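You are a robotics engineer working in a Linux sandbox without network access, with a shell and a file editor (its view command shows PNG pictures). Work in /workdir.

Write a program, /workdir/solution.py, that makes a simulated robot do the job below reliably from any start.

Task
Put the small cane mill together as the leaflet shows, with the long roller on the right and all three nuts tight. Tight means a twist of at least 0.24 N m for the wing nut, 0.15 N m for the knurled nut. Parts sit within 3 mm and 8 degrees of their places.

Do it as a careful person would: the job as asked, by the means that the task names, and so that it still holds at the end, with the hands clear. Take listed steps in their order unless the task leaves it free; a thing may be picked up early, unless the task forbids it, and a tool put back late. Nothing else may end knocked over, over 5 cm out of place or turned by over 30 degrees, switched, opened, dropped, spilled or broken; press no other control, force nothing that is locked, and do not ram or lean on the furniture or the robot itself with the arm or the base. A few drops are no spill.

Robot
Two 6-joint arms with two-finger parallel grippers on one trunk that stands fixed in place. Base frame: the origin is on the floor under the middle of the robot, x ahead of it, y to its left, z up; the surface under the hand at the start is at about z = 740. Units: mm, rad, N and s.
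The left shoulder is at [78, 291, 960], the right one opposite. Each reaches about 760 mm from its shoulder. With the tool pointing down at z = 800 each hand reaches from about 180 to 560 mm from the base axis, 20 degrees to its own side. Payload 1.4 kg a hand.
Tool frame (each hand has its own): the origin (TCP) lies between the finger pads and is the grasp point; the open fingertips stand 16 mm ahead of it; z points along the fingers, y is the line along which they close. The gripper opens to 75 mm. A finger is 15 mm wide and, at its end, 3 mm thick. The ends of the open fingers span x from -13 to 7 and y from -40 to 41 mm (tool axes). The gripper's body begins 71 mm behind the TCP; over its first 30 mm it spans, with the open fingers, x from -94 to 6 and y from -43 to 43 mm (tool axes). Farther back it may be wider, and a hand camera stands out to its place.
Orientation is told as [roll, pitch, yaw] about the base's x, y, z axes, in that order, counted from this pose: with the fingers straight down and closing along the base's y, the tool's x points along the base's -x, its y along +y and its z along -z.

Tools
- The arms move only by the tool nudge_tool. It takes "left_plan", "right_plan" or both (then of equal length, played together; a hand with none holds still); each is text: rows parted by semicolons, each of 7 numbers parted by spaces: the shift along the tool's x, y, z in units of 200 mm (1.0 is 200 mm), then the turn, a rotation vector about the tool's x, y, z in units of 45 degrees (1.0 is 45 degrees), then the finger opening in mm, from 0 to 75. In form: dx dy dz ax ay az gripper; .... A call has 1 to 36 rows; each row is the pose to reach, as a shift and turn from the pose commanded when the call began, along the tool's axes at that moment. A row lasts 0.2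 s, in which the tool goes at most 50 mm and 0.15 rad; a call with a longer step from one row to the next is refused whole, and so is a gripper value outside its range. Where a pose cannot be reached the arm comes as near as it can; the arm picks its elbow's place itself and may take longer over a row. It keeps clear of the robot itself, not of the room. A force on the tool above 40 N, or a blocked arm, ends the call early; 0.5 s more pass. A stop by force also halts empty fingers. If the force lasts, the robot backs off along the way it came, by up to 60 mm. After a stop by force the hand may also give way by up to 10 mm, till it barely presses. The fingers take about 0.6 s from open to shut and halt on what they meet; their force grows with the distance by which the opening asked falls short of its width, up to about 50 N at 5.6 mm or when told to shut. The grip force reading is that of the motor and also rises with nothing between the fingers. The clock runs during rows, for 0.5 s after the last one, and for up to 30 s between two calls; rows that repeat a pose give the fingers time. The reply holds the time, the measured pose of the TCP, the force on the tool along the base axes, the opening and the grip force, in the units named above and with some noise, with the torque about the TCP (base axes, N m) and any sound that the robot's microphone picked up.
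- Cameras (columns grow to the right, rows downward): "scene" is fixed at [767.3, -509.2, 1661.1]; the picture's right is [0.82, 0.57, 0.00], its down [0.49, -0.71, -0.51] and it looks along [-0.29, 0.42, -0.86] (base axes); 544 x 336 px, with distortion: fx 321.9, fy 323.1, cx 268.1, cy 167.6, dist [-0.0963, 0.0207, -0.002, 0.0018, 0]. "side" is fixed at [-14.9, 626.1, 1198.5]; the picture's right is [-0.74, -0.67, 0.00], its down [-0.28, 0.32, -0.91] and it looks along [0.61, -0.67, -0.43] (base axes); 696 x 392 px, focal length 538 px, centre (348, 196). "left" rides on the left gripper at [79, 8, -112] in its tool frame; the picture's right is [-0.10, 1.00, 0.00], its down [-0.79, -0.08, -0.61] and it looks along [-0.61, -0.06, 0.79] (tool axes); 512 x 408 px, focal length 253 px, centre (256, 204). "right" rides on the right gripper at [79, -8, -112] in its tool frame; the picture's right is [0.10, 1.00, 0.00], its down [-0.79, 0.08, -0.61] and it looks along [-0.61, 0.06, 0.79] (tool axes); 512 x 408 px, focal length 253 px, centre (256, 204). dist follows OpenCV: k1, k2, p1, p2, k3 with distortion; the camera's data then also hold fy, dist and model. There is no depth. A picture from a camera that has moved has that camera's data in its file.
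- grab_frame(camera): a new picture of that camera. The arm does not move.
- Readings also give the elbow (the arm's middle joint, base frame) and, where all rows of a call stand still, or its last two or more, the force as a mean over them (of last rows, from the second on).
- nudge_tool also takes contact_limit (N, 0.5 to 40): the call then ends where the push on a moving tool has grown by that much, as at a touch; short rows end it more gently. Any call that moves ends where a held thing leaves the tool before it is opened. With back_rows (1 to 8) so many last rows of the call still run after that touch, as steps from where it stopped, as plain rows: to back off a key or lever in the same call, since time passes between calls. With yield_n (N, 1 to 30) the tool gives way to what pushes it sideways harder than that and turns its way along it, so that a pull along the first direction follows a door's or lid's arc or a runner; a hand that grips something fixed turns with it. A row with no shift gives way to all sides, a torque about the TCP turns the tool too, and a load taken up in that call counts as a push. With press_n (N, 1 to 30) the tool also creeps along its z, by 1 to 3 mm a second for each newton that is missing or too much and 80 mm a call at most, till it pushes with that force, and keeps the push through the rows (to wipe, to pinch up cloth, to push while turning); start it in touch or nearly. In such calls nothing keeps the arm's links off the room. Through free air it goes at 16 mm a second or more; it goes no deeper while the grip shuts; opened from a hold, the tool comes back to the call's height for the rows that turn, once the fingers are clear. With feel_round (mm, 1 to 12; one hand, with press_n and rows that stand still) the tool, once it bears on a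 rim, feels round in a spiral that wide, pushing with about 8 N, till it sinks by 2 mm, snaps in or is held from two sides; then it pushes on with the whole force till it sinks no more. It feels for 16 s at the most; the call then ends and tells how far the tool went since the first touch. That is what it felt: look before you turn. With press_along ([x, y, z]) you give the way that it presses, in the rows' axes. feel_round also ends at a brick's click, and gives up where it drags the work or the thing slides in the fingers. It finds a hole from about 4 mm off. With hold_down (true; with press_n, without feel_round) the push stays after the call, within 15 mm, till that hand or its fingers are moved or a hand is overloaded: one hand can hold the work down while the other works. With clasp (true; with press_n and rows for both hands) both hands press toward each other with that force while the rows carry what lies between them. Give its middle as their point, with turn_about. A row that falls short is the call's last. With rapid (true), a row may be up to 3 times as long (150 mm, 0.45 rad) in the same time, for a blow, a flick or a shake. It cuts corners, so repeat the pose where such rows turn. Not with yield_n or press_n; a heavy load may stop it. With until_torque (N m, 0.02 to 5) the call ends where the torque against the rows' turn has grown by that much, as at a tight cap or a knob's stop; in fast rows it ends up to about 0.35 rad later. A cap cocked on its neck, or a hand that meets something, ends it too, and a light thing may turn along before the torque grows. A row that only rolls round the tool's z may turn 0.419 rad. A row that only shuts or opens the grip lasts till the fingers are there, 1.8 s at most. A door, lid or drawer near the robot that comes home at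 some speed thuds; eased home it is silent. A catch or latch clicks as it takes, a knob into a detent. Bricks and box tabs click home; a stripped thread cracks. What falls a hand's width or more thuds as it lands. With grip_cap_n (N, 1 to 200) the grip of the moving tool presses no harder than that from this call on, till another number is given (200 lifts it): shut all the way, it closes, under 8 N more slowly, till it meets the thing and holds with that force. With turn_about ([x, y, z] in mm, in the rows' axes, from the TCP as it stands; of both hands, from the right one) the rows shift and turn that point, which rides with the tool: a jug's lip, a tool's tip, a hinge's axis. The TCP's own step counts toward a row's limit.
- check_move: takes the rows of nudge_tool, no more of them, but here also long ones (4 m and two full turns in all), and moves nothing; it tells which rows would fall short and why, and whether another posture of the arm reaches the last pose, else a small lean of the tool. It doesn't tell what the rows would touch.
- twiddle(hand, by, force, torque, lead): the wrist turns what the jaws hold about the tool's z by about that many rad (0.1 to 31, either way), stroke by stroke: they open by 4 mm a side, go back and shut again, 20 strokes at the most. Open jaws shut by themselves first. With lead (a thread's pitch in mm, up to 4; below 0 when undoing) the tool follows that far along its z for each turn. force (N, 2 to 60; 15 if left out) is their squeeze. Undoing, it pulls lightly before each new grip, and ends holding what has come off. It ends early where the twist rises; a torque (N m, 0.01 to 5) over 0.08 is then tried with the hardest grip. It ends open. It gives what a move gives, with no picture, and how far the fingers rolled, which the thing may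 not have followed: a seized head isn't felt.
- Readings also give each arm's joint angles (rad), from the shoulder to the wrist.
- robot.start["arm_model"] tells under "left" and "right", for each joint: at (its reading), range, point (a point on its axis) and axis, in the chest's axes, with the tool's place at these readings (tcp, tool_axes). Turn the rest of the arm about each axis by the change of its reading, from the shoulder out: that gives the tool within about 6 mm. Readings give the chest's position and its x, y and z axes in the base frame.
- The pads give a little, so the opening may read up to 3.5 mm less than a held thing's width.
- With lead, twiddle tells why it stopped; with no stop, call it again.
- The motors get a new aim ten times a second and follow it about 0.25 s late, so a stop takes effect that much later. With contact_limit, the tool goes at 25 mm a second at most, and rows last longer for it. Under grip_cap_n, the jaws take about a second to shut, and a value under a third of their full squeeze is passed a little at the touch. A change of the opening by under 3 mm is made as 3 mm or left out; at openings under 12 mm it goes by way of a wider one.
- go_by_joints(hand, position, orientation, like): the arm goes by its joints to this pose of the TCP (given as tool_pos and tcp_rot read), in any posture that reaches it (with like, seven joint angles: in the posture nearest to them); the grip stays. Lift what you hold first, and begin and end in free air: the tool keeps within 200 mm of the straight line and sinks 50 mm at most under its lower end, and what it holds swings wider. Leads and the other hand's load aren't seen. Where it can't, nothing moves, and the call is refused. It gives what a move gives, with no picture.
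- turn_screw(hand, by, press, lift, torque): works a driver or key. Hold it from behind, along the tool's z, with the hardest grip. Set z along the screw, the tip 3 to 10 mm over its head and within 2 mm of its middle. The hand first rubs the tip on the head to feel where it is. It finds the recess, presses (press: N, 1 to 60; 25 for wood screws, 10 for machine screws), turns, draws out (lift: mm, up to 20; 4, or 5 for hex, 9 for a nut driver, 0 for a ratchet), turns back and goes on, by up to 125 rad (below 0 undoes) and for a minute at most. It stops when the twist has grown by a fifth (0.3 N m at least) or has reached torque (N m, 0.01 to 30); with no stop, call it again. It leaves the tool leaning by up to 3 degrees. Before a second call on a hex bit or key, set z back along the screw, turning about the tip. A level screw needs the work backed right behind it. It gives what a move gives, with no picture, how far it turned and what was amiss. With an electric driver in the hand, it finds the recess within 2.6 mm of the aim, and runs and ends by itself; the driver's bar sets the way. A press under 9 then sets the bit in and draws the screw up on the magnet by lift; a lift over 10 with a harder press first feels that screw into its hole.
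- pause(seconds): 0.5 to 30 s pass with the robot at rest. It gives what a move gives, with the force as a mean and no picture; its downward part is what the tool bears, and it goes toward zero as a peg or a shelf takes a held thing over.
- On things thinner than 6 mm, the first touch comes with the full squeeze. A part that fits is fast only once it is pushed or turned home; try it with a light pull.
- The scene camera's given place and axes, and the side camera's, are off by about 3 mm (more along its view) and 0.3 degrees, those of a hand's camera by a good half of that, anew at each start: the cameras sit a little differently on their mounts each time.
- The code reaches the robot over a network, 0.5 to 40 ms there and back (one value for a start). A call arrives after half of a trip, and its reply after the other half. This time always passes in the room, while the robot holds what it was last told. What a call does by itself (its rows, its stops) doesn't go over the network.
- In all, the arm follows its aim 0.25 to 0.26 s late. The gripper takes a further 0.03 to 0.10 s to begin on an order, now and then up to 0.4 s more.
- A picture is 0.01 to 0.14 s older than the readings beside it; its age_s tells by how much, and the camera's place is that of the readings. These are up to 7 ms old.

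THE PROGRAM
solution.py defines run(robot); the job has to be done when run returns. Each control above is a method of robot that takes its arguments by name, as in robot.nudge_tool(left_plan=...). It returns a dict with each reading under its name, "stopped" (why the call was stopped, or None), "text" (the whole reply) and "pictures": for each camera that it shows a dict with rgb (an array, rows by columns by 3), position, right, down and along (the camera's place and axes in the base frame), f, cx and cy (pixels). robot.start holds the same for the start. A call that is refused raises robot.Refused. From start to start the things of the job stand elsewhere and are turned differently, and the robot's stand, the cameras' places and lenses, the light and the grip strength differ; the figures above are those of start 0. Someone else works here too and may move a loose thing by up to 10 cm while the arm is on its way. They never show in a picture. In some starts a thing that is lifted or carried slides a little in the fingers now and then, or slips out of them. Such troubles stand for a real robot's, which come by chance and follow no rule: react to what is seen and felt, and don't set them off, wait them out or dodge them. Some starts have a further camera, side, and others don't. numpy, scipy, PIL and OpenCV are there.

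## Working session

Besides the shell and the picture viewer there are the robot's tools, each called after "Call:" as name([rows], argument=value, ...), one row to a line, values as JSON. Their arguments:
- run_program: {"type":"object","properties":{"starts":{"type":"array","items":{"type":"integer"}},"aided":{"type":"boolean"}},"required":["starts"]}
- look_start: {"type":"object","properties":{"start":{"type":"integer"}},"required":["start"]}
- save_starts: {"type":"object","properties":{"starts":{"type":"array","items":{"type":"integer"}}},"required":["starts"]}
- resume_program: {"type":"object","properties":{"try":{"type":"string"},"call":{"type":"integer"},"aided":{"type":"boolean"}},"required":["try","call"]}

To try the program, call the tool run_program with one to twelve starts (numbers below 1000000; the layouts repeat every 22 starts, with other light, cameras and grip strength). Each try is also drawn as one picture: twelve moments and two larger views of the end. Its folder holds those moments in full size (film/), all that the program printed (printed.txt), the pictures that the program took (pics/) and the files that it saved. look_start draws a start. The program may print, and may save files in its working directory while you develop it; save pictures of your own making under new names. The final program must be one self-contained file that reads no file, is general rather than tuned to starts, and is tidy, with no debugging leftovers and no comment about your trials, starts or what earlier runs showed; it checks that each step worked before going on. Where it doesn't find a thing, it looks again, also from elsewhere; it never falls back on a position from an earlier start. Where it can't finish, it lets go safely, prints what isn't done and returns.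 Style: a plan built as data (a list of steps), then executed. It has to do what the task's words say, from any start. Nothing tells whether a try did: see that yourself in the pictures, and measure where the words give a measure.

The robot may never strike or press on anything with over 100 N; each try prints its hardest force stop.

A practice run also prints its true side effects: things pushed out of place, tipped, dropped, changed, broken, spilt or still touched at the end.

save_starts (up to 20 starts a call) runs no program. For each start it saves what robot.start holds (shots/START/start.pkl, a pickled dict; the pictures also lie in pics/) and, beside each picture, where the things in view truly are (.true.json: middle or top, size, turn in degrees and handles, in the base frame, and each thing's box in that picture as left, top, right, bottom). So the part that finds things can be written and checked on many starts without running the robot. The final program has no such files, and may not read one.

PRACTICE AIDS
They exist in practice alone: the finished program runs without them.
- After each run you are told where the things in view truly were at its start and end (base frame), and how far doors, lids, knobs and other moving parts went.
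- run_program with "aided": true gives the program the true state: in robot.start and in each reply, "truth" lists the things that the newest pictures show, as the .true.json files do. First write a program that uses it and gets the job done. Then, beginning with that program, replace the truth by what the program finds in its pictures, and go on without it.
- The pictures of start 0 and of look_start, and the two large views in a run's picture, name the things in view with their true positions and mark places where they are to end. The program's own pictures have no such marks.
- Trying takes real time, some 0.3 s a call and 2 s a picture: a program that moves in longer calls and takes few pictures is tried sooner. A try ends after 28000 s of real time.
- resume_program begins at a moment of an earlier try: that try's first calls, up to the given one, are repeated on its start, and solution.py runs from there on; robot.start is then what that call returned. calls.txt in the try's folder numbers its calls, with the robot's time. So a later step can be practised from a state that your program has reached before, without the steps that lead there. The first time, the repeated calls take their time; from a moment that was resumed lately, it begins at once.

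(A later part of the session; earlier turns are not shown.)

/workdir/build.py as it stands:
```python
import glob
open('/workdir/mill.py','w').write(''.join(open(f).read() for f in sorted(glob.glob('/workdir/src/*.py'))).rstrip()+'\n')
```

```bash
cd /workdir && python3 build.py && wc -l src/*.py mill.py && cat full.py && cat harness.py && ls | head -80
```

```text
    31 src/00_head.py
   145 src/10_geometry.py
   284 src/20_shapes.py
   207 src/30_sight.py
    99 src/40_belief.py
   247 src/50_arm.py
   263 src/60_world.py
   208 src/70_routes.py
   129 src/75_grips.py
   166 src/80_handling.py
   203 src/85_fitting.py
   156 src/90_nuts.py
   115 src/95_plan.py
  2253 mill.py
  4506 total
import sys; sys.path.insert(0,'/workdir')
from harness import *
def run(robot): go(robot)
from dev import *
import io,json,re,traceback,functools
LOG=None; R=None
def log(*a):
    global LOG
    if LOG is None: LOG=open('log.txt','a',buffering=1)
    print('#%d %.0fs'%(R.n,R.clock),*a,file=LOG)
class Spy:
    def __init__(s,r,n=0): s.r,s.n,s.start,s.Refused,s.truth,s.last,s.clock=r,n,r.start,r.Refused,r.start.get('truth'),None,0; s.wait=0; s.cpu=time.process_time(); s.worst=0
    def __getattr__(s,k):
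        f=getattr(s.r,k)
        def g(**kw):
            s.n+=1; t=time.time(); c=time.process_time()-s.cpu
            if c>15: log('cpu gap %.0f'%c)
            try: r=f(**kw)
            except s.Refused as e: log('REFUSED',k,e); raise
            finally: s.wait+=time.time()-t; s.cpu=time.process_time()
            s.truth=r.get('truth') or s.truth
            if 'clock' in r: s.clock=r['clock']; s.last=r
            if r.get('stopped'): log('STOPPED',r['stopped'])
            for key in r:
                if key not in KEYS and key!='taken' and 'joints allow' not in key and 'mean force' not in key and 'stops so far' not in key and 'every row' not in key and 'stopped in row' not in key: log('key',key,str(r[key])[:200])
            return r
        return g
KEYS={'clock','stopped','text','pictures','truth','chest position','chest axes'}|{a+'_'+b for a in('left','right') for b in('tool_pos','tcp_rot','force','moment','opening','finger_force','joint angles','elbow')}
class P(pickle.Pickler):
    def persistent_id(s,o):
        if isinstance(o,Spy): return 'robot'
        if isinstance(o,Shape): return next(k for k,v in SHAPES.items() if v is o)
def save(state,robot,tag=''):
    with open(f'state{robot.n}.pkl','wb') as f: P(f).dump(state)
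    open('states.txt','a').write(f'{robot.n} {tag}\n')
def load(run,n,robot=None,start=None):
    class U(pickle.Unpickler):
        def persistent_load(s,k): return robot if k=='robot' else SHAPES[k]
    return U(open(f'/workdir/runs/{int(run):03d}_start{start_no() if start is None else start}/state{n}.pkl','rb')).load()
def dump(w,p,arm,focus,shares):
    with open('looks.pkl','ab') as f: pickle.dump(dict(png=cv2.imencode('.jpg',p.rgb[:,:,::-1],[1,95,cv2.IMWRITE_JPEG_SAMPLING_FACTOR,cv2.IMWRITE_JPEG_SAMPLING_FACTOR_444])[1],lens=dict(f=p.focal,cx=p.middle[0]+.5,cy=p.middle[1]+.5),n=w.robot.n,side=arm.side,cam=p.camera.pose,shares=shares,truth=w.robot.truth if w.robot.start.get('truth') else None,focus=[(t.kind,t.pose) for t in focus],things=[(t.kind,t.pose) for t in w.things],hands=[(t.kind,t.pose) for a in w.arms for t in a.parts if not(t.kind=='camera' and a is arm)]),f)
def tru(w,t):
    c=[x for x in (w.robot.truth or []) if NAMES.get(x['name'])==t.kind]
    if not c: return ''
    x=min(c,key=lambda x:np.linalg.norm(true_pose(x)[1][:3,3]-t.position)); T=true_pose(x)[1]
    return '| err %s tilt %s yaw %s'%((t.position-T[:3,3]).round(1),x['tilt'],x['yaw'])
def rel(w,t):
    T=w.on_mill(t); return '%s lean %.1f yaw %.0f'%(T[:3,3].round(1),lean_of(T)/DEG,yaw_of(T)/DEG)
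S=dict(pic=None,fits=[],inlook=False)
def wrap_(owner,name):
    def deco(g):
        f=getattr(owner,name); h=lambda *a,**k: g(f,*a,**k); h.__name__=name; setattr(owner,name,h); return h
    return deco
@wrap_(World,'shoot')
def _(f,w,arm,but=None):
    S['fits']=[]; p=S['pic']=f(w,arm,but)
    if not S['inlook']: dump(w,p,arm,[],[]); log('shoot',arm.side,' '.join('%s %.2f'%(k[:4],v) for k,v in S['fits']))
    return p
@wrap_(World,'learn')
def _(f,w,p,t,fit):
    if fit: S['fits'].append((t.kind,fit.share))
    return f(w,p,t,fit)
@wrap_(World,'share_shown')
def _(f,w,p,t,fit):
    S['fit']=fit; return f(w,p,t,fit)
@wrap_(World,'look')
def _(f,w,arm,t,settled=True):
    S['inlook']=True
    try: r=f(w,arm,t,settled)
    finally: S['inlook']=False
    fit=S['fit']; dump(w,S['pic'],arm,[t],[fit and fit.share]); S['pic']=None
    log('look',arm.side[0],t.kind,'' if settled else 'uns','OK' if r else 'NO',fit and '%.2f/%d'%(fit.share,fit.count),'mill %.2f'%dict(S['fits']).get('mill',0),rel(w,t),tru(w,t))
    return r
@wrap_(World,'search')
def _(f,w,pics):
    before=list(w.lost); f(w,pics)
    for t in before:
        if t not in w.lost: log('found',t.kind,t.position.round(0),'%.0f'%(yaw_of(t.pose)/DEG),true_err(t))
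    log('still lost',[t.kind for t in w.lost])
def true_err(t):
    c=[np.linalg.norm(T[:2,3]-t.position[:2]) for k,T in truth_of(start_no()) if k==t.kind]
    return 'off %.0f'%min(c)+(' WRONG' if min(c)>15 else '')
def start_no(): return int(re.search(r'start(\d+)',os.getcwd()).group(1))
@wrap_(Arm,'ease')
def _(f,a,goal):
    f(a,goal); d=difference(pose(goal[:3,3]),pose(a.position,a.pose[:3,:3]@goal[:3,:3].T))
    log('ease',a.side[0],'miss',d[:3].round(1),(d[3:]/DEG).round(1),'trail',(a.trail*1e3).round(0),'w %.1f'%a.weight,'q3 %.2f'%a.q[2])
for name in ('dip','press','lift','set_grip','glide'):
    @wrap_(Arm,name)
    def _(f,a,*x,name=name,**k):
        z=a.position; f(a,*x,**k); log(name,a.side[0],'' if name=='glide' else '%.1f'%x[0],'moved',(a.position-z).round(1),'F',a.force,'open',a.opening)
@wrap_(Arm,'drag')
def _(f,a,*x,**k):
    z=a.position; h=heading_of(a.pose); r=f(a,*x,**k); log('drag',a.side[0],'moved',(a.position-z).round(1),'turn %.0f'%(wrap(heading_of(a.pose)-h)/DEG),'F',a.force,'M',a.moment,'open',a.opening); return r
@wrap_(Insertion,'miss')
def _(f,i):
    r=f(i); log('miss %.2f'%r); return r
@wrap_(mill,'take')
def _(f,w,t,c):
    T=upright(t.pose)@c.tool; log('TAKE',t.kind,c.arm.side,'cost %.1f'%c.cost,'at',t.position.round(0),'head %.0f tilt %.0f'%(heading_of(T)/DEG,np.arccos(-T[2,2])/DEG),'goal',c.goal[:3,3].round(0)); return f(w,t,c)
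@wrap_(mill,'travel')
def _(f,w,a,goal,*x):
    t=time.process_time(); n=R.clock; f(w,a,goal,*x); log('travel',a.side[0],goal[:3,3].round(0),'miss',(a.position-goal[:3,3]).round(0),'cpu %.1f sim %.0f'%(time.process_time()-t,R.clock-n))
@wrap_(mill,'attempt')
def _(f,w,action,*d):
    def g(w,*d):
        try: action(w,*d)
        except Trouble as e: log('TROUBLE',e,'@',' < '.join(x.name for x in traceback.extract_tb(e.__traceback__)[::-1] if 'mill.py' in x.filename)); raise
    return f(w,g,*d)
def go(robot,run=None,call=0,first=None,last=99,before=None):
    global R
    R=robot=Spy(robot,call); t0=time.time()
    if run is None: w,k=World(robot,[s.details[0].kind for s in PLAN if s.action is fit_part]),0
    else: w,k=load(run,call,robot); w.robot=robot
    if before: before(w)
    for k in range(k if first is None else first,min(last+1,len(PLAN))):
        step=PLAN[k]; log('=====',k,step.name); c,n=robot.clock,robot.n
        try: ok=mill.carry_out(w,step)
        except Exception: log(traceback.format_exc()); print(traceback.format_exc()[-900:]); return w
        print(k,'ok' if ok else 'FAILED','#%d %.0fs'%(robot.n,robot.clock),end='; ' if ok else '\n')
        if not ok: give_up(w); break
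        save((w,k+1),robot,step.name)
    print('\nreal %.0f s, waited %.0f, cpu %.0f'%(time.time()-t0,robot.wait,time.process_time()))
    return w
Cs.pkl
__pycache__
build.py
bushes.py
cal.pkl
cal1.py
cal2.py
col1.py
cyc.py
data.py
det1.py
det2.py
det3.py
det4.py
dev.py
edge1.py
err1.py
err2.py
err3.py
fing.py
fing2.py
full.py
grip1.py
harness.py
init_base.py
kin.py
kin0.py
lg.sh
mill.py
mills.pkl
mills.py
models.py
old
ov.py
pics
pl2.py
plan1.py
probe.pkl
probe1.py
probe2.py
probe3.py
probe4.py
proto.py
rl1.py
rl2.py
rob.py
runs
shots
show.py
showcal.py
slides.py
solution.py
src
start0
sub.py
t1.py
t2.py
t3.py
t4.py
t5.py
tr.py
v
vis.py
```

```bash
cd /workdir && cat src/00_head.py src/10_geometry.py src/20_shapes.py
```

```text
"""Assemble the small cane mill with two soft arms and their hand cameras.

The arms' readings are several millimetres and degrees off, so everything is placed by sight:
edge models of the mill, its parts and the fingers are fitted to the hand cameras' pictures, and
one Kalman filter holds where the things and the hands are.  The job itself is the list PLAN at
the end of this file.  Units are mm, rad, N and s; torques are in N m.
"""
import heapq
import itertools
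from collections import namedtuple

import cv2
import numpy as np
from scipy.optimize import linear_sum_assignment
from scipy.spatial import ConvexHull
from scipy.spatial.distance import cdist
from scipy.spatial.transform import Rotation

TABLE = 740.0
UP = np.array([0.0, 0.0, 1.0])
FINGERS_DOWN = np.diag([-1.0, 1.0, -1.0])
NIB = np.array([1.5, 0, 15.8])
SHOULDER = np.eye(6)[1]
QUARTER = np.pi / 2
DEG = np.pi / 180


class Trouble(Exception):
    """A step did not work out."""


# ---------------------------------------------------------------------------------- geometry

def rot(vector):
    return cv2.Rodrigues(np.array(vector, float))[0]


def rotvec(R):
    return Rotation.from_matrix(R[:3, :3]).as_rotvec()


def rot_z(angle):
    return rot([0, 0, angle])


def pose(position=(0, 0, 0), R=np.eye(3)):
    T = np.eye(4)
    T[:3, :3], T[:3, 3] = R, position
    return T


def flat_pose(x=0.0, y=0.0, z=0.0, yaw=0.0):
    return pose((x, y, z), rot_z(yaw))


def inverse(T):
    return pose(-T[:3, :3].T @ T[:3, 3], T[:3, :3].T)


def apply(T, points):
    return np.asarray(points) @ T[:3, :3].T + T[:3, 3]


def shifted(T, shift):
    return pose(T[:3, 3] + shift, T[:3, :3])


def swung(T, centre, angle):
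    """The pose turned about the upright axis through the centre."""
    return flat_pose(*centre, angle) @ shifted(T, -centre)


def upright(T):
    return flat_pose(*T[:3, 3], yaw_of(T))


def between(A, B, share):
    """The pose that lies this share of the way from A to B."""
    turn = rotvec(B[:3, :3] @ A[:3, :3].T)
    return pose(A[:3, 3] + share * (B[:3, 3] - A[:3, 3]), rot(share * turn) @ A[:3, :3])


def unit(v):
    return v / np.maximum(np.linalg.norm(v, axis=-1, keepdims=True), 1e-9)


def wrap(angle, period=2 * np.pi):
    return (angle + period / 2) % period - period / 2


def yaw_of(T):
    return np.arctan2(T[1, 0] - T[0, 1], T[0, 0] + T[1, 1])


def lean_of(T):
    return np.arccos(np.clip(T[2, 2], -1, 1))


def heading_of(T):
    return np.arctan2(-T[0, 1], T[1, 1])


def twists(axes, points):
    """Columns (velocity at the origin, spin) of turns about these axes through these points."""
    return np.vstack([np.cross(points, axes).T, np.transpose(axes)])


def adjoint(T):
    """Maps a small shift and turn in T's own axes to a twist in the base frame."""
    return np.hstack([np.vstack([T[:3, :3], np.zeros((3, 3))]), twists(T[:3, :3].T, T[:3, 3])])


def tool_axes(heading, tilt):
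    """The tool pointing down, then tilted so that the fingers lead towards this heading."""
    return rot_z(heading) @ rot([0, -tilt, 0]) @ FINGERS_DOWN


class Linkage:
    """Kinematics of one arm, in closed form."""

    LOW = np.array([-2.583, -1.535, 0.035, -1.535, 0.035, -2.059])
    HIGH = np.array([3.019, 2.059, 3.054, 1.535, 3.106, 2.059])
    UPPER, FORE, WRIST, TOOL = 264.0, np.array([245.0, 0, 60]), 74.0, np.array([-44, 0, -166.3])

    def __init__(self, side):
        self.sign = 1.0 if side == 'right' else -1.0
        self.foot = np.array([60.0, -300 * self.sign, 960])

    def chain(self, q):
        """The tool's pose, and a point on each joint's axis and that axis."""
        s = self.sign
        turret = rot_z(s * q[0])
        upper, fore, wrist = (turret @ rot([0, a, 0]) for a in np.cumsum(q[1:4] - [0, QUARTER, QUARTER]))
        shoulder = self.foot + 20 * turret[:, 0]
        elbow = shoulder + self.UPPER * upper[:, 2]
        pitch = elbow + fore @ self.FORE
        centre = pitch - self.WRIST * wrist[:, 2]
        hand = wrist @ rot([s * (QUARTER - q[4]), 0, 0]) @ rot_z(-s * q[5])
        points = np.array([self.foot, shoulder, elbow, pitch, centre, centre])
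        axes = np.array([s * UP, *[turret[:, 1]] * 3, -s * wrist[:, 0], -s * hand[:, 2]])
        return pose(centre + hand @ self.TOOL, hand @ FINGERS_DOWN), points, axes

    def forward(self, q):
        return self.chain(q)[0]

    def jacobian(self, q, point):
        """How this point, carried by the tool, shifts and how the tool turns with each joint."""
        _, points, axes = self.chain(q)
        return np.vstack([np.cross(axes, point - points).T, axes.T])

    def solve(self, T):
        """Joint angles for a tool pose; the elbow comes out straight where it is out of reach."""
        s = self.sign
        hand = T[:3, :3] @ FINGERS_DOWN
        centre = T[:3, 3] - hand @ self.TOOL - self.foot
        bearing = np.arctan2(centre[1], centre[0])
        M = rot_z(-bearing) @ hand
        pitch = np.arctan2(M[0, 2], M[2, 2])
        out = np.hypot(*centre[:2]) - 20 + self.WRIST * np.sin(pitch)
        up = centre[2] + self.WRIST * np.cos(pitch)
        a, b = self.UPPER, np.linalg.norm(self.FORE)
        bend = np.arccos(np.clip((out ** 2 + up ** 2 - a * a - b * b) / (2 * a * b), -1, 1))
        shoulder = np.arctan2(out, up) - np.arctan2(b * np.sin(bend), a + b * np.cos(bend))
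        elbow = bend + np.arctan2(self.FORE[2], self.FORE[0])
        return np.array([s * bearing, shoulder, elbow, pitch - shoulder - elbow + np.pi,
                         QUARTER + s * np.arcsin(np.clip(M[1, 2], -1, 1)), -s * np.arctan2(M[1, 0], M[1, 1])])

    @classmethod
    def within(cls, q, margin=0.015):
        return np.clip(q, cls.LOW + margin, cls.HIGH - margin)

    def room(self, q):
        """How far the joints are from their ends and from a stretched elbow."""
        return min((q - self.LOW).min(), (self.HIGH - q).min(), q[2] - 0.5)


# ------------------------------------------------------------------------------------ shapes

class Shape:
    """A rigid body as a union of convex solids, with the edges that show on it."""

    def __init__(self, spacing=1.0):
        self.spacing = spacing
        self.solids, self.colours, self.creases, self.flanks = [], [], [], []
        self.colour, self.telltale = None, (np.inf, -np.inf)

    def paint(self, colour):
        self.colour = colour
        return self

    def told_by(self, radius, height):
        """Its edges within this radius and above this height tell it from a thing that looks alike."""
        self.telltale = radius, height
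        return self

    def solid(self, points):
        self.solids.append(np.asarray(points, float))
        self.colours.append(self.colour)
        return self

    def steps(self, length):
        count = max(1, round(length / self.spacing))
        return (np.arange(count) + 0.5) / count

    def crease(self, points, tangents, face_a, face_b):
        self.creases.append(np.stack(np.broadcast_arrays(points, tangents, face_a, face_b), 1))

    def line(self, a, b, face_a, face_b):
        a, b = np.array(a, float), np.array(b, float)
        self.crease(a + self.steps(np.linalg.norm(b - a))[:, None] * (b - a), unit(b - a), face_a, face_b)

    def circle(self, radius, centre, slope, facing):
        angle = 2 * np.pi * self.steps(2 * np.pi * radius)
        out = np.c_[np.cos(angle), np.sin(angle), 0 * angle]
        side = facing * UP if slope is None else unit(out + slope * UP)
        self.crease(centre + radius * out, np.cross(UP, out), side, facing * UP)

    def prism(self, outline, z0, z1, frame=np.eye(4)):
        """The outline is convex and runs anticlockwise."""
        low, high = (apply(frame, [(x, y, z) for x, y in outline]) for z in (z0, z1))
        top = frame[:3, 2]
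        side = unit(np.cross(low - np.roll(low, 1, 0), top))
        for i in range(len(outline)):
            self.line(high[i - 1], high[i], side[i], top)
            self.line(low[i - 1], low[i], side[i], -top)
            self.line(low[i - 1], high[i - 1], side[i - 1], side[i])
        return self.solid(np.r_[low, high])

    def box(self, xs, ys, z0, z1):
        (x0, x1), (y0, y1) = sorted(xs), sorted(ys)
        return self.prism([(x0, y0), (x1, y0), (x1, y1), (x0, y1)], z0, z1)

    def lathe(self, profile, at=(0, 0)):
        """A convex turned body; the profile lists (height, radius) from the bottom up."""
        ring = [(np.cos(a), np.sin(a)) for a in np.arange(20) * np.pi / 10]
        slopes = []
        for (z0, r0), (z1, r1) in zip(profile, profile[1:]):
            t = self.steps(z1 - z0)
            slopes.append((r0 - r1) / (z1 - z0))
            self.flanks.append(np.stack(np.broadcast_arrays(*at, z0 + t * (z1 - z0), r0 + t * (r1 - r0), slopes[-1]), 1))
        for end, facing in ((0, -1), (-1, 1)):
            self.circle(profile[end][1], np.r_[at, profile[end][0]], slopes[end], facing)
        return self.solid([(at[0] + r * c, at[1] + r * s, z) for z, r in profile for c, s in ring])

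    def rod(self, radius, z0, z1, at=(0, 0)):
        return self.lathe([(z0, radius), (z1, radius)], at)

    def hole(self, radius, z, at=(0, 0)):
        self.circle(radius, np.r_[at, z], None, 1)
        return self

    def rounded(self):
        """The last edge is a blunt one, which shows only as an outline."""
        self.creases[-1][:, 2:] *= -1
        return self

    def square_hole(self, half, z):
        corners = [(half, half, z), (-half, half, z), (-half, -half, z), (half, -half, z)]
        for i in range(4):
            self.line(corners[i - 1], corners[i], UP, UP)
        return self

    def finish(self):
        """Works out the solids' planes and skin, and drops the edges that are buried or flush."""
        hulls = [ConvexHull(points) for points in self.solids]
        planes = [np.unique(hull.equations.round(4), axis=0) for hull in hulls]
        self.planes = np.vstack(planes).astype(np.float32)
        self.first = np.cumsum([0] + [len(p) for p in planes[:-1]])
        corners = np.vstack(self.solids)
        self.low, self.high = corners.min(0), corners.max(0)
        self.centre = (self.low + self.high) / 2
        self.radius = np.linalg.norm(corners - self.centre, axis=1).max()
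        self.girth = np.linalg.norm(corners[:, :2], axis=1).max()
        skin = np.vstack([cover(hull.points[face]) for hull in hulls for face in hull.simplices])
        self.skin = thinned(skin, 2 + self.spacing)
        self.skin = self.skin[self.depth(self.skin) > -0.5]
        self.flanks = np.vstack([np.zeros((0, 5)), *self.flanks])
        self.creases = np.vstack([np.zeros((0, 4, 3)), *self.creases])
        points, tangents, face_a, face_b = self.creases.transpose(1, 0, 2)
        across = unit(np.cross(tangents, face_a))
        filled = sum(self.depth(points + 0.6 * (np.cos(a) * face_a + np.sin(a) * across)) < 0
                     for a in (np.arange(12) + 0.5) * np.pi / 6)
        drawn = (face_a * face_b).sum(1) > 0.999
        self.creases = self.creases[drawn | ((filled != 6) & (filled < 11))]
        return self

    def probes(self):
        """Points spread through the body, by colour."""
        probes = {}
        for solid, colour in zip(self.solids, self.colours):
            hull = ConvexHull(solid.mean(0) + 0.75 * (solid - solid.mean(0)))
            probes.setdefault(colour, []).extend(np.vstack([cover(hull.points[face]) for face in hull.simplices]))
        return {colour: thinned(np.array(points), 2 + np.sqrt(len(self.skin)) / 4) for colour, points in probes.items()}

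    def depth(self, points):
        """About the distance of each point from the body; negative inside it."""
        return np.maximum.reduceat(points @ self.planes[:, :3].T + self.planes[:, 3], self.first, axis=1).min(1)

    def gap(self, points, reach):
        """The least distance of the points from the body, as far as it is under the reach."""
        near = points[((points > self.low - reach) & (points < self.high + reach)).all(1)]
        return self.depth(near.astype(np.float32)).min(initial=reach)

    def hides(self, points, eye, grow=-0.25):
        """Which of the points this body, grown by so much, hides from the eye."""
        hidden = np.zeros(len(points), bool)
        rays, centre = unit(points - eye), self.centre - eye
        near = np.flatnonzero(centre @ centre - (rays @ centre) ** 2 < (self.radius + 2 * abs(grow)) ** 2)
        if len(near):
            start = (self.planes[:, :3] @ eye + self.planes[:, 3] - grow).astype(np.float32)
            rate = (points[near] - eye).astype(np.float32) @ self.planes[:, :3].T
            cross = -start / np.where(rate == 0, 1e-9, rate)
            enter = np.maximum.reduceat(np.where(rate < 0, cross, 0), self.first, axis=1)
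            leave = np.minimum.reduceat(np.where(rate >= 0, cross, 1), self.first, axis=1)
            hidden[near] = (enter < leave).any(1)
        return hidden

    def edges(self, eye):
        """Points and tangents of the creases and outlines that face the eye."""
        points, tangents, face_a, face_b = self.creases.transpose(1, 0, 2)
        sight = unit(eye - points)
        facing = np.maximum((sight * face_a).sum(1), (sight * face_b).sum(1)) > 0.04
        found = [(points[facing], tangents[facing])]
        x, y, z, radius, slope = self.flanks.T
        grazing = (radius - slope * (eye[2] - z)) / np.hypot(eye[0] - x, eye[1] - y)
        shows = abs(grazing) < 0.95
        for side in (1, -1):
            angle = np.arctan2(eye[1] - y, eye[0] - x) + side * np.arccos(np.clip(grazing, -1, 1))
            out = np.c_[np.cos(angle), np.sin(angle), 0 * angle]
            found.append(((np.c_[x, y, z] + radius[:, None] * out)[shows], unit(UP - slope[:, None] * out)[shows]))
        return tuple(np.vstack(each) for each in zip(*found))


def cover(triangle, spacing=2.5):
    """Points all over a triangle."""
    a, b, c = min((np.roll(triangle, k, 0) for k in range(3)), key=lambda t: np.linalg.norm(t[1] - t[2]))
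    along = np.linspace(0, 1, int(np.linalg.norm(b - a) / spacing) + 2)[:, None, None]
    across = np.linspace(0, 1, int(np.linalg.norm(c - b) / spacing) + 2)[:, None]
    return (a + along * (b - a + across * (c - b))).reshape(-1, 3)


def thinned(points, spacing):
    return points[np.unique(np.round(points / spacing) @ [1, 1e3, 1e6], return_index=True)[1]]


def both(half):
    return -half, half


def mill_shape():
    """The bolted base: x points away from its spout and the origin lies on the table."""
    s = Shape(2.5).paint('green')
    s.box(both(49.1), both(114.4), 0, 8.1).box(both(35.3), both(103.1), 8.1, 39.5)
    s.box((32.4, 35.9), both(63.8), 39.5, 47).box((-83.3, -35.3), both(31.3), 24.8, 39.6)
    s.box((-83.8, -80.2), both(31.8), 39.6, 47.2).rod(18.5, 39.6, 48.2, (-59.1, 0)).hole(15.05, 48.2, (-59.1, 0))
    for k in both(1):
        s.box(both(35.9), (60.3 * k, 63.8 * k), 39.5, 47).box((-35.9, -32.4), (28.2 * k, 63.8 * k), 39.5, 47)
        s.box((-83.8, -35.9), (28.2 * k, 31.8 * k), 39.6, 47.2)
        s.rod(13.9, 39.5, 51.3, (0, 24 * k)).hole(9.35, 51.3, (0, 24 * k))
        s.lathe([(39.5, 14), (118.2, 10.8)], (0, 85.1 * k))
    for k in both(1):
        s.paint('steel').rod(3.9, 118.2, 142.7, (0, 85.1 * k))
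    return s


def roller_shape(square_top):
    s = Shape(1.5).paint('steel').rod(5.5, 0, 14).rod(21.8, 14, 69.3).rounded().rod(5.5, 69.3, 83.4)
    return s.box(both(4.1), both(4.1), 83.4, square_top)


def plate_shape():
    s = Shape(1.5).paint('green').box(both(100), both(16), 0, 10)
    for k in both(1):
        s.hole(6.3, 10, (24 * k, 0)).hole(4.45, 10, (85.1 * k, 0))
    return s


def gear_shape():
    s = Shape().paint('red').rod(19.65, 0, 8.2).box(both(8.5), both(8.5), 8.2, 18.1).square_hole(4.8, 18.1)
    for k in range(12):
        s.prism([(18.65, -3.2), (27.1, -0.8), (27.1, 0.8), (18.65, 3.2)], 0, 8.2, flat_pose(yaw=k * np.pi / 6))
    return s


def crank_shape():
    s = Shape(1.5).paint('black').box(both(10), both(10), 0, 13.2).square_hole(5.4, 13.2)
    s.box((10, 111.2), both(5.5), 0, 9.3)
    return s.paint('wood').lathe([(9.3, 6.6), (22, 11.2), (47, 11.2), (59, 8)], (102.1, 0))


def wing_nut_shape():
    s = Shape().paint('steel').lathe([(0, 9.0), (10.6, 7.6)]).hole(4, 10.6)
    for yaw in (0, np.pi):
        s.prism([(7, 0.9), (14.1, 8), (18.15, 13.8), (18, 20.5), (11.9, 20.6), (7, 10.6)], -1.8, 1.8,
                pose(R=rot_z(yaw) @ rot([QUARTER, 0, 0])))
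    return s


def rest_shape():
    s = Shape(2).paint('wood')
    for k in both(1):
        s.box((54.4 * k, 65.9 * k), both(29.6), 0, 12)
    return s


# Sections through a finger of the shut gripper, from the tip back: z, near x, far x, inner y, outer y.
FINGER = [(15.8, 5.7, -2.8, 0.05, 2.45), (3.8, 5.9, -14.7, 0.05, 4.6), (-12.7, 6.1, -29.3, 0.85, 7.5),
          (-36.3, 6.4, -51.3, 2.5, 17.1), (-50, 6.6, -91, 3.4, 22.7), (-66, 6.6, -91, 3.4, 25)]


def finger_shape(side):
    """The finger on this side of the tool's y; its edges are the outline that the hand camera sees."""
    s = Shape(1.5)
    rings = np.array([[(far, side * inner, z), (near, side * outer, z), (near, side * inner, z), (far, side * outer, z)]
                      for z, near, far, inner, outer in FINGER])
    for a, b in zip(rings, rings[1:]):
        s.solid(np.r_[a, b])
    for a, b in zip(rings, rings[1:4]):
        for corner in (0, 1):
            s.line(a[corner], b[corner], (1, 0, 0), (1, 0, 0))
    return s.solid(list(itertools.product((-92, 7), (-22 * side, 25 * side), (-72, -62))))


def palm_shape():
    """The gripper's body and the wrist motor behind it."""
    s = Shape(4)
    for xs, ys, zs in (((-94, 7), 43, (-95, -71)), ((-74, -12), 30, (-140, -95)), ((-135, -14), 31, (-200, -136))):
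        s.solid(list(itertools.product(xs, both(ys), zs)))
    return s


def camera_shape():
    """The hand camera and its stalk, in the tool's axes."""
    housing = list(itertools.product(both(12), both(22), both(12)))
    s = Shape(3).solid(apply(pose((92, 0, -128), rot([0, -38 * DEG, 0])), housing))
    return s.solid(list(itertools.product((-14, 82), both(14), (-136, -120))))


SHAPES = {
    'mill': mill_shape(),
    'strainer': Shape().paint('steel').rod(14.5, 0, 27).lathe([(27, 14.5), (30, 11.5)]),
    'bush': Shape().paint('brass').rod(8.45, 0, 10.7).rod(12.9, 10.7, 20).hole(7.3, 20).told_by(9, 19),
    'short roller': roller_shape(102).told_by(9, 95),
    'long roller': roller_shape(113.8).rod(2.75, 113.8, 127).told_by(9, 104),
    'plate': plate_shape(),
    'wing nut': wing_nut_shape(),
    'gear': gear_shape(),
    'crank': crank_shape(),
    'knurled nut': Shape().paint('brass').rod(12.7, 0.7, 14).hole(3, 14).told_by(9, 13),
    'block': Shape(3).paint('wood').box(both(70), both(30), 0, 22),
    'rest': rest_shape(),
    'finger -': finger_shape(-1),
    'finger +': finger_shape(1),
    'palm': palm_shape(),
    'camera': camera_shape(),
}
for shape in SHAPES.values():
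    shape.finish()
```

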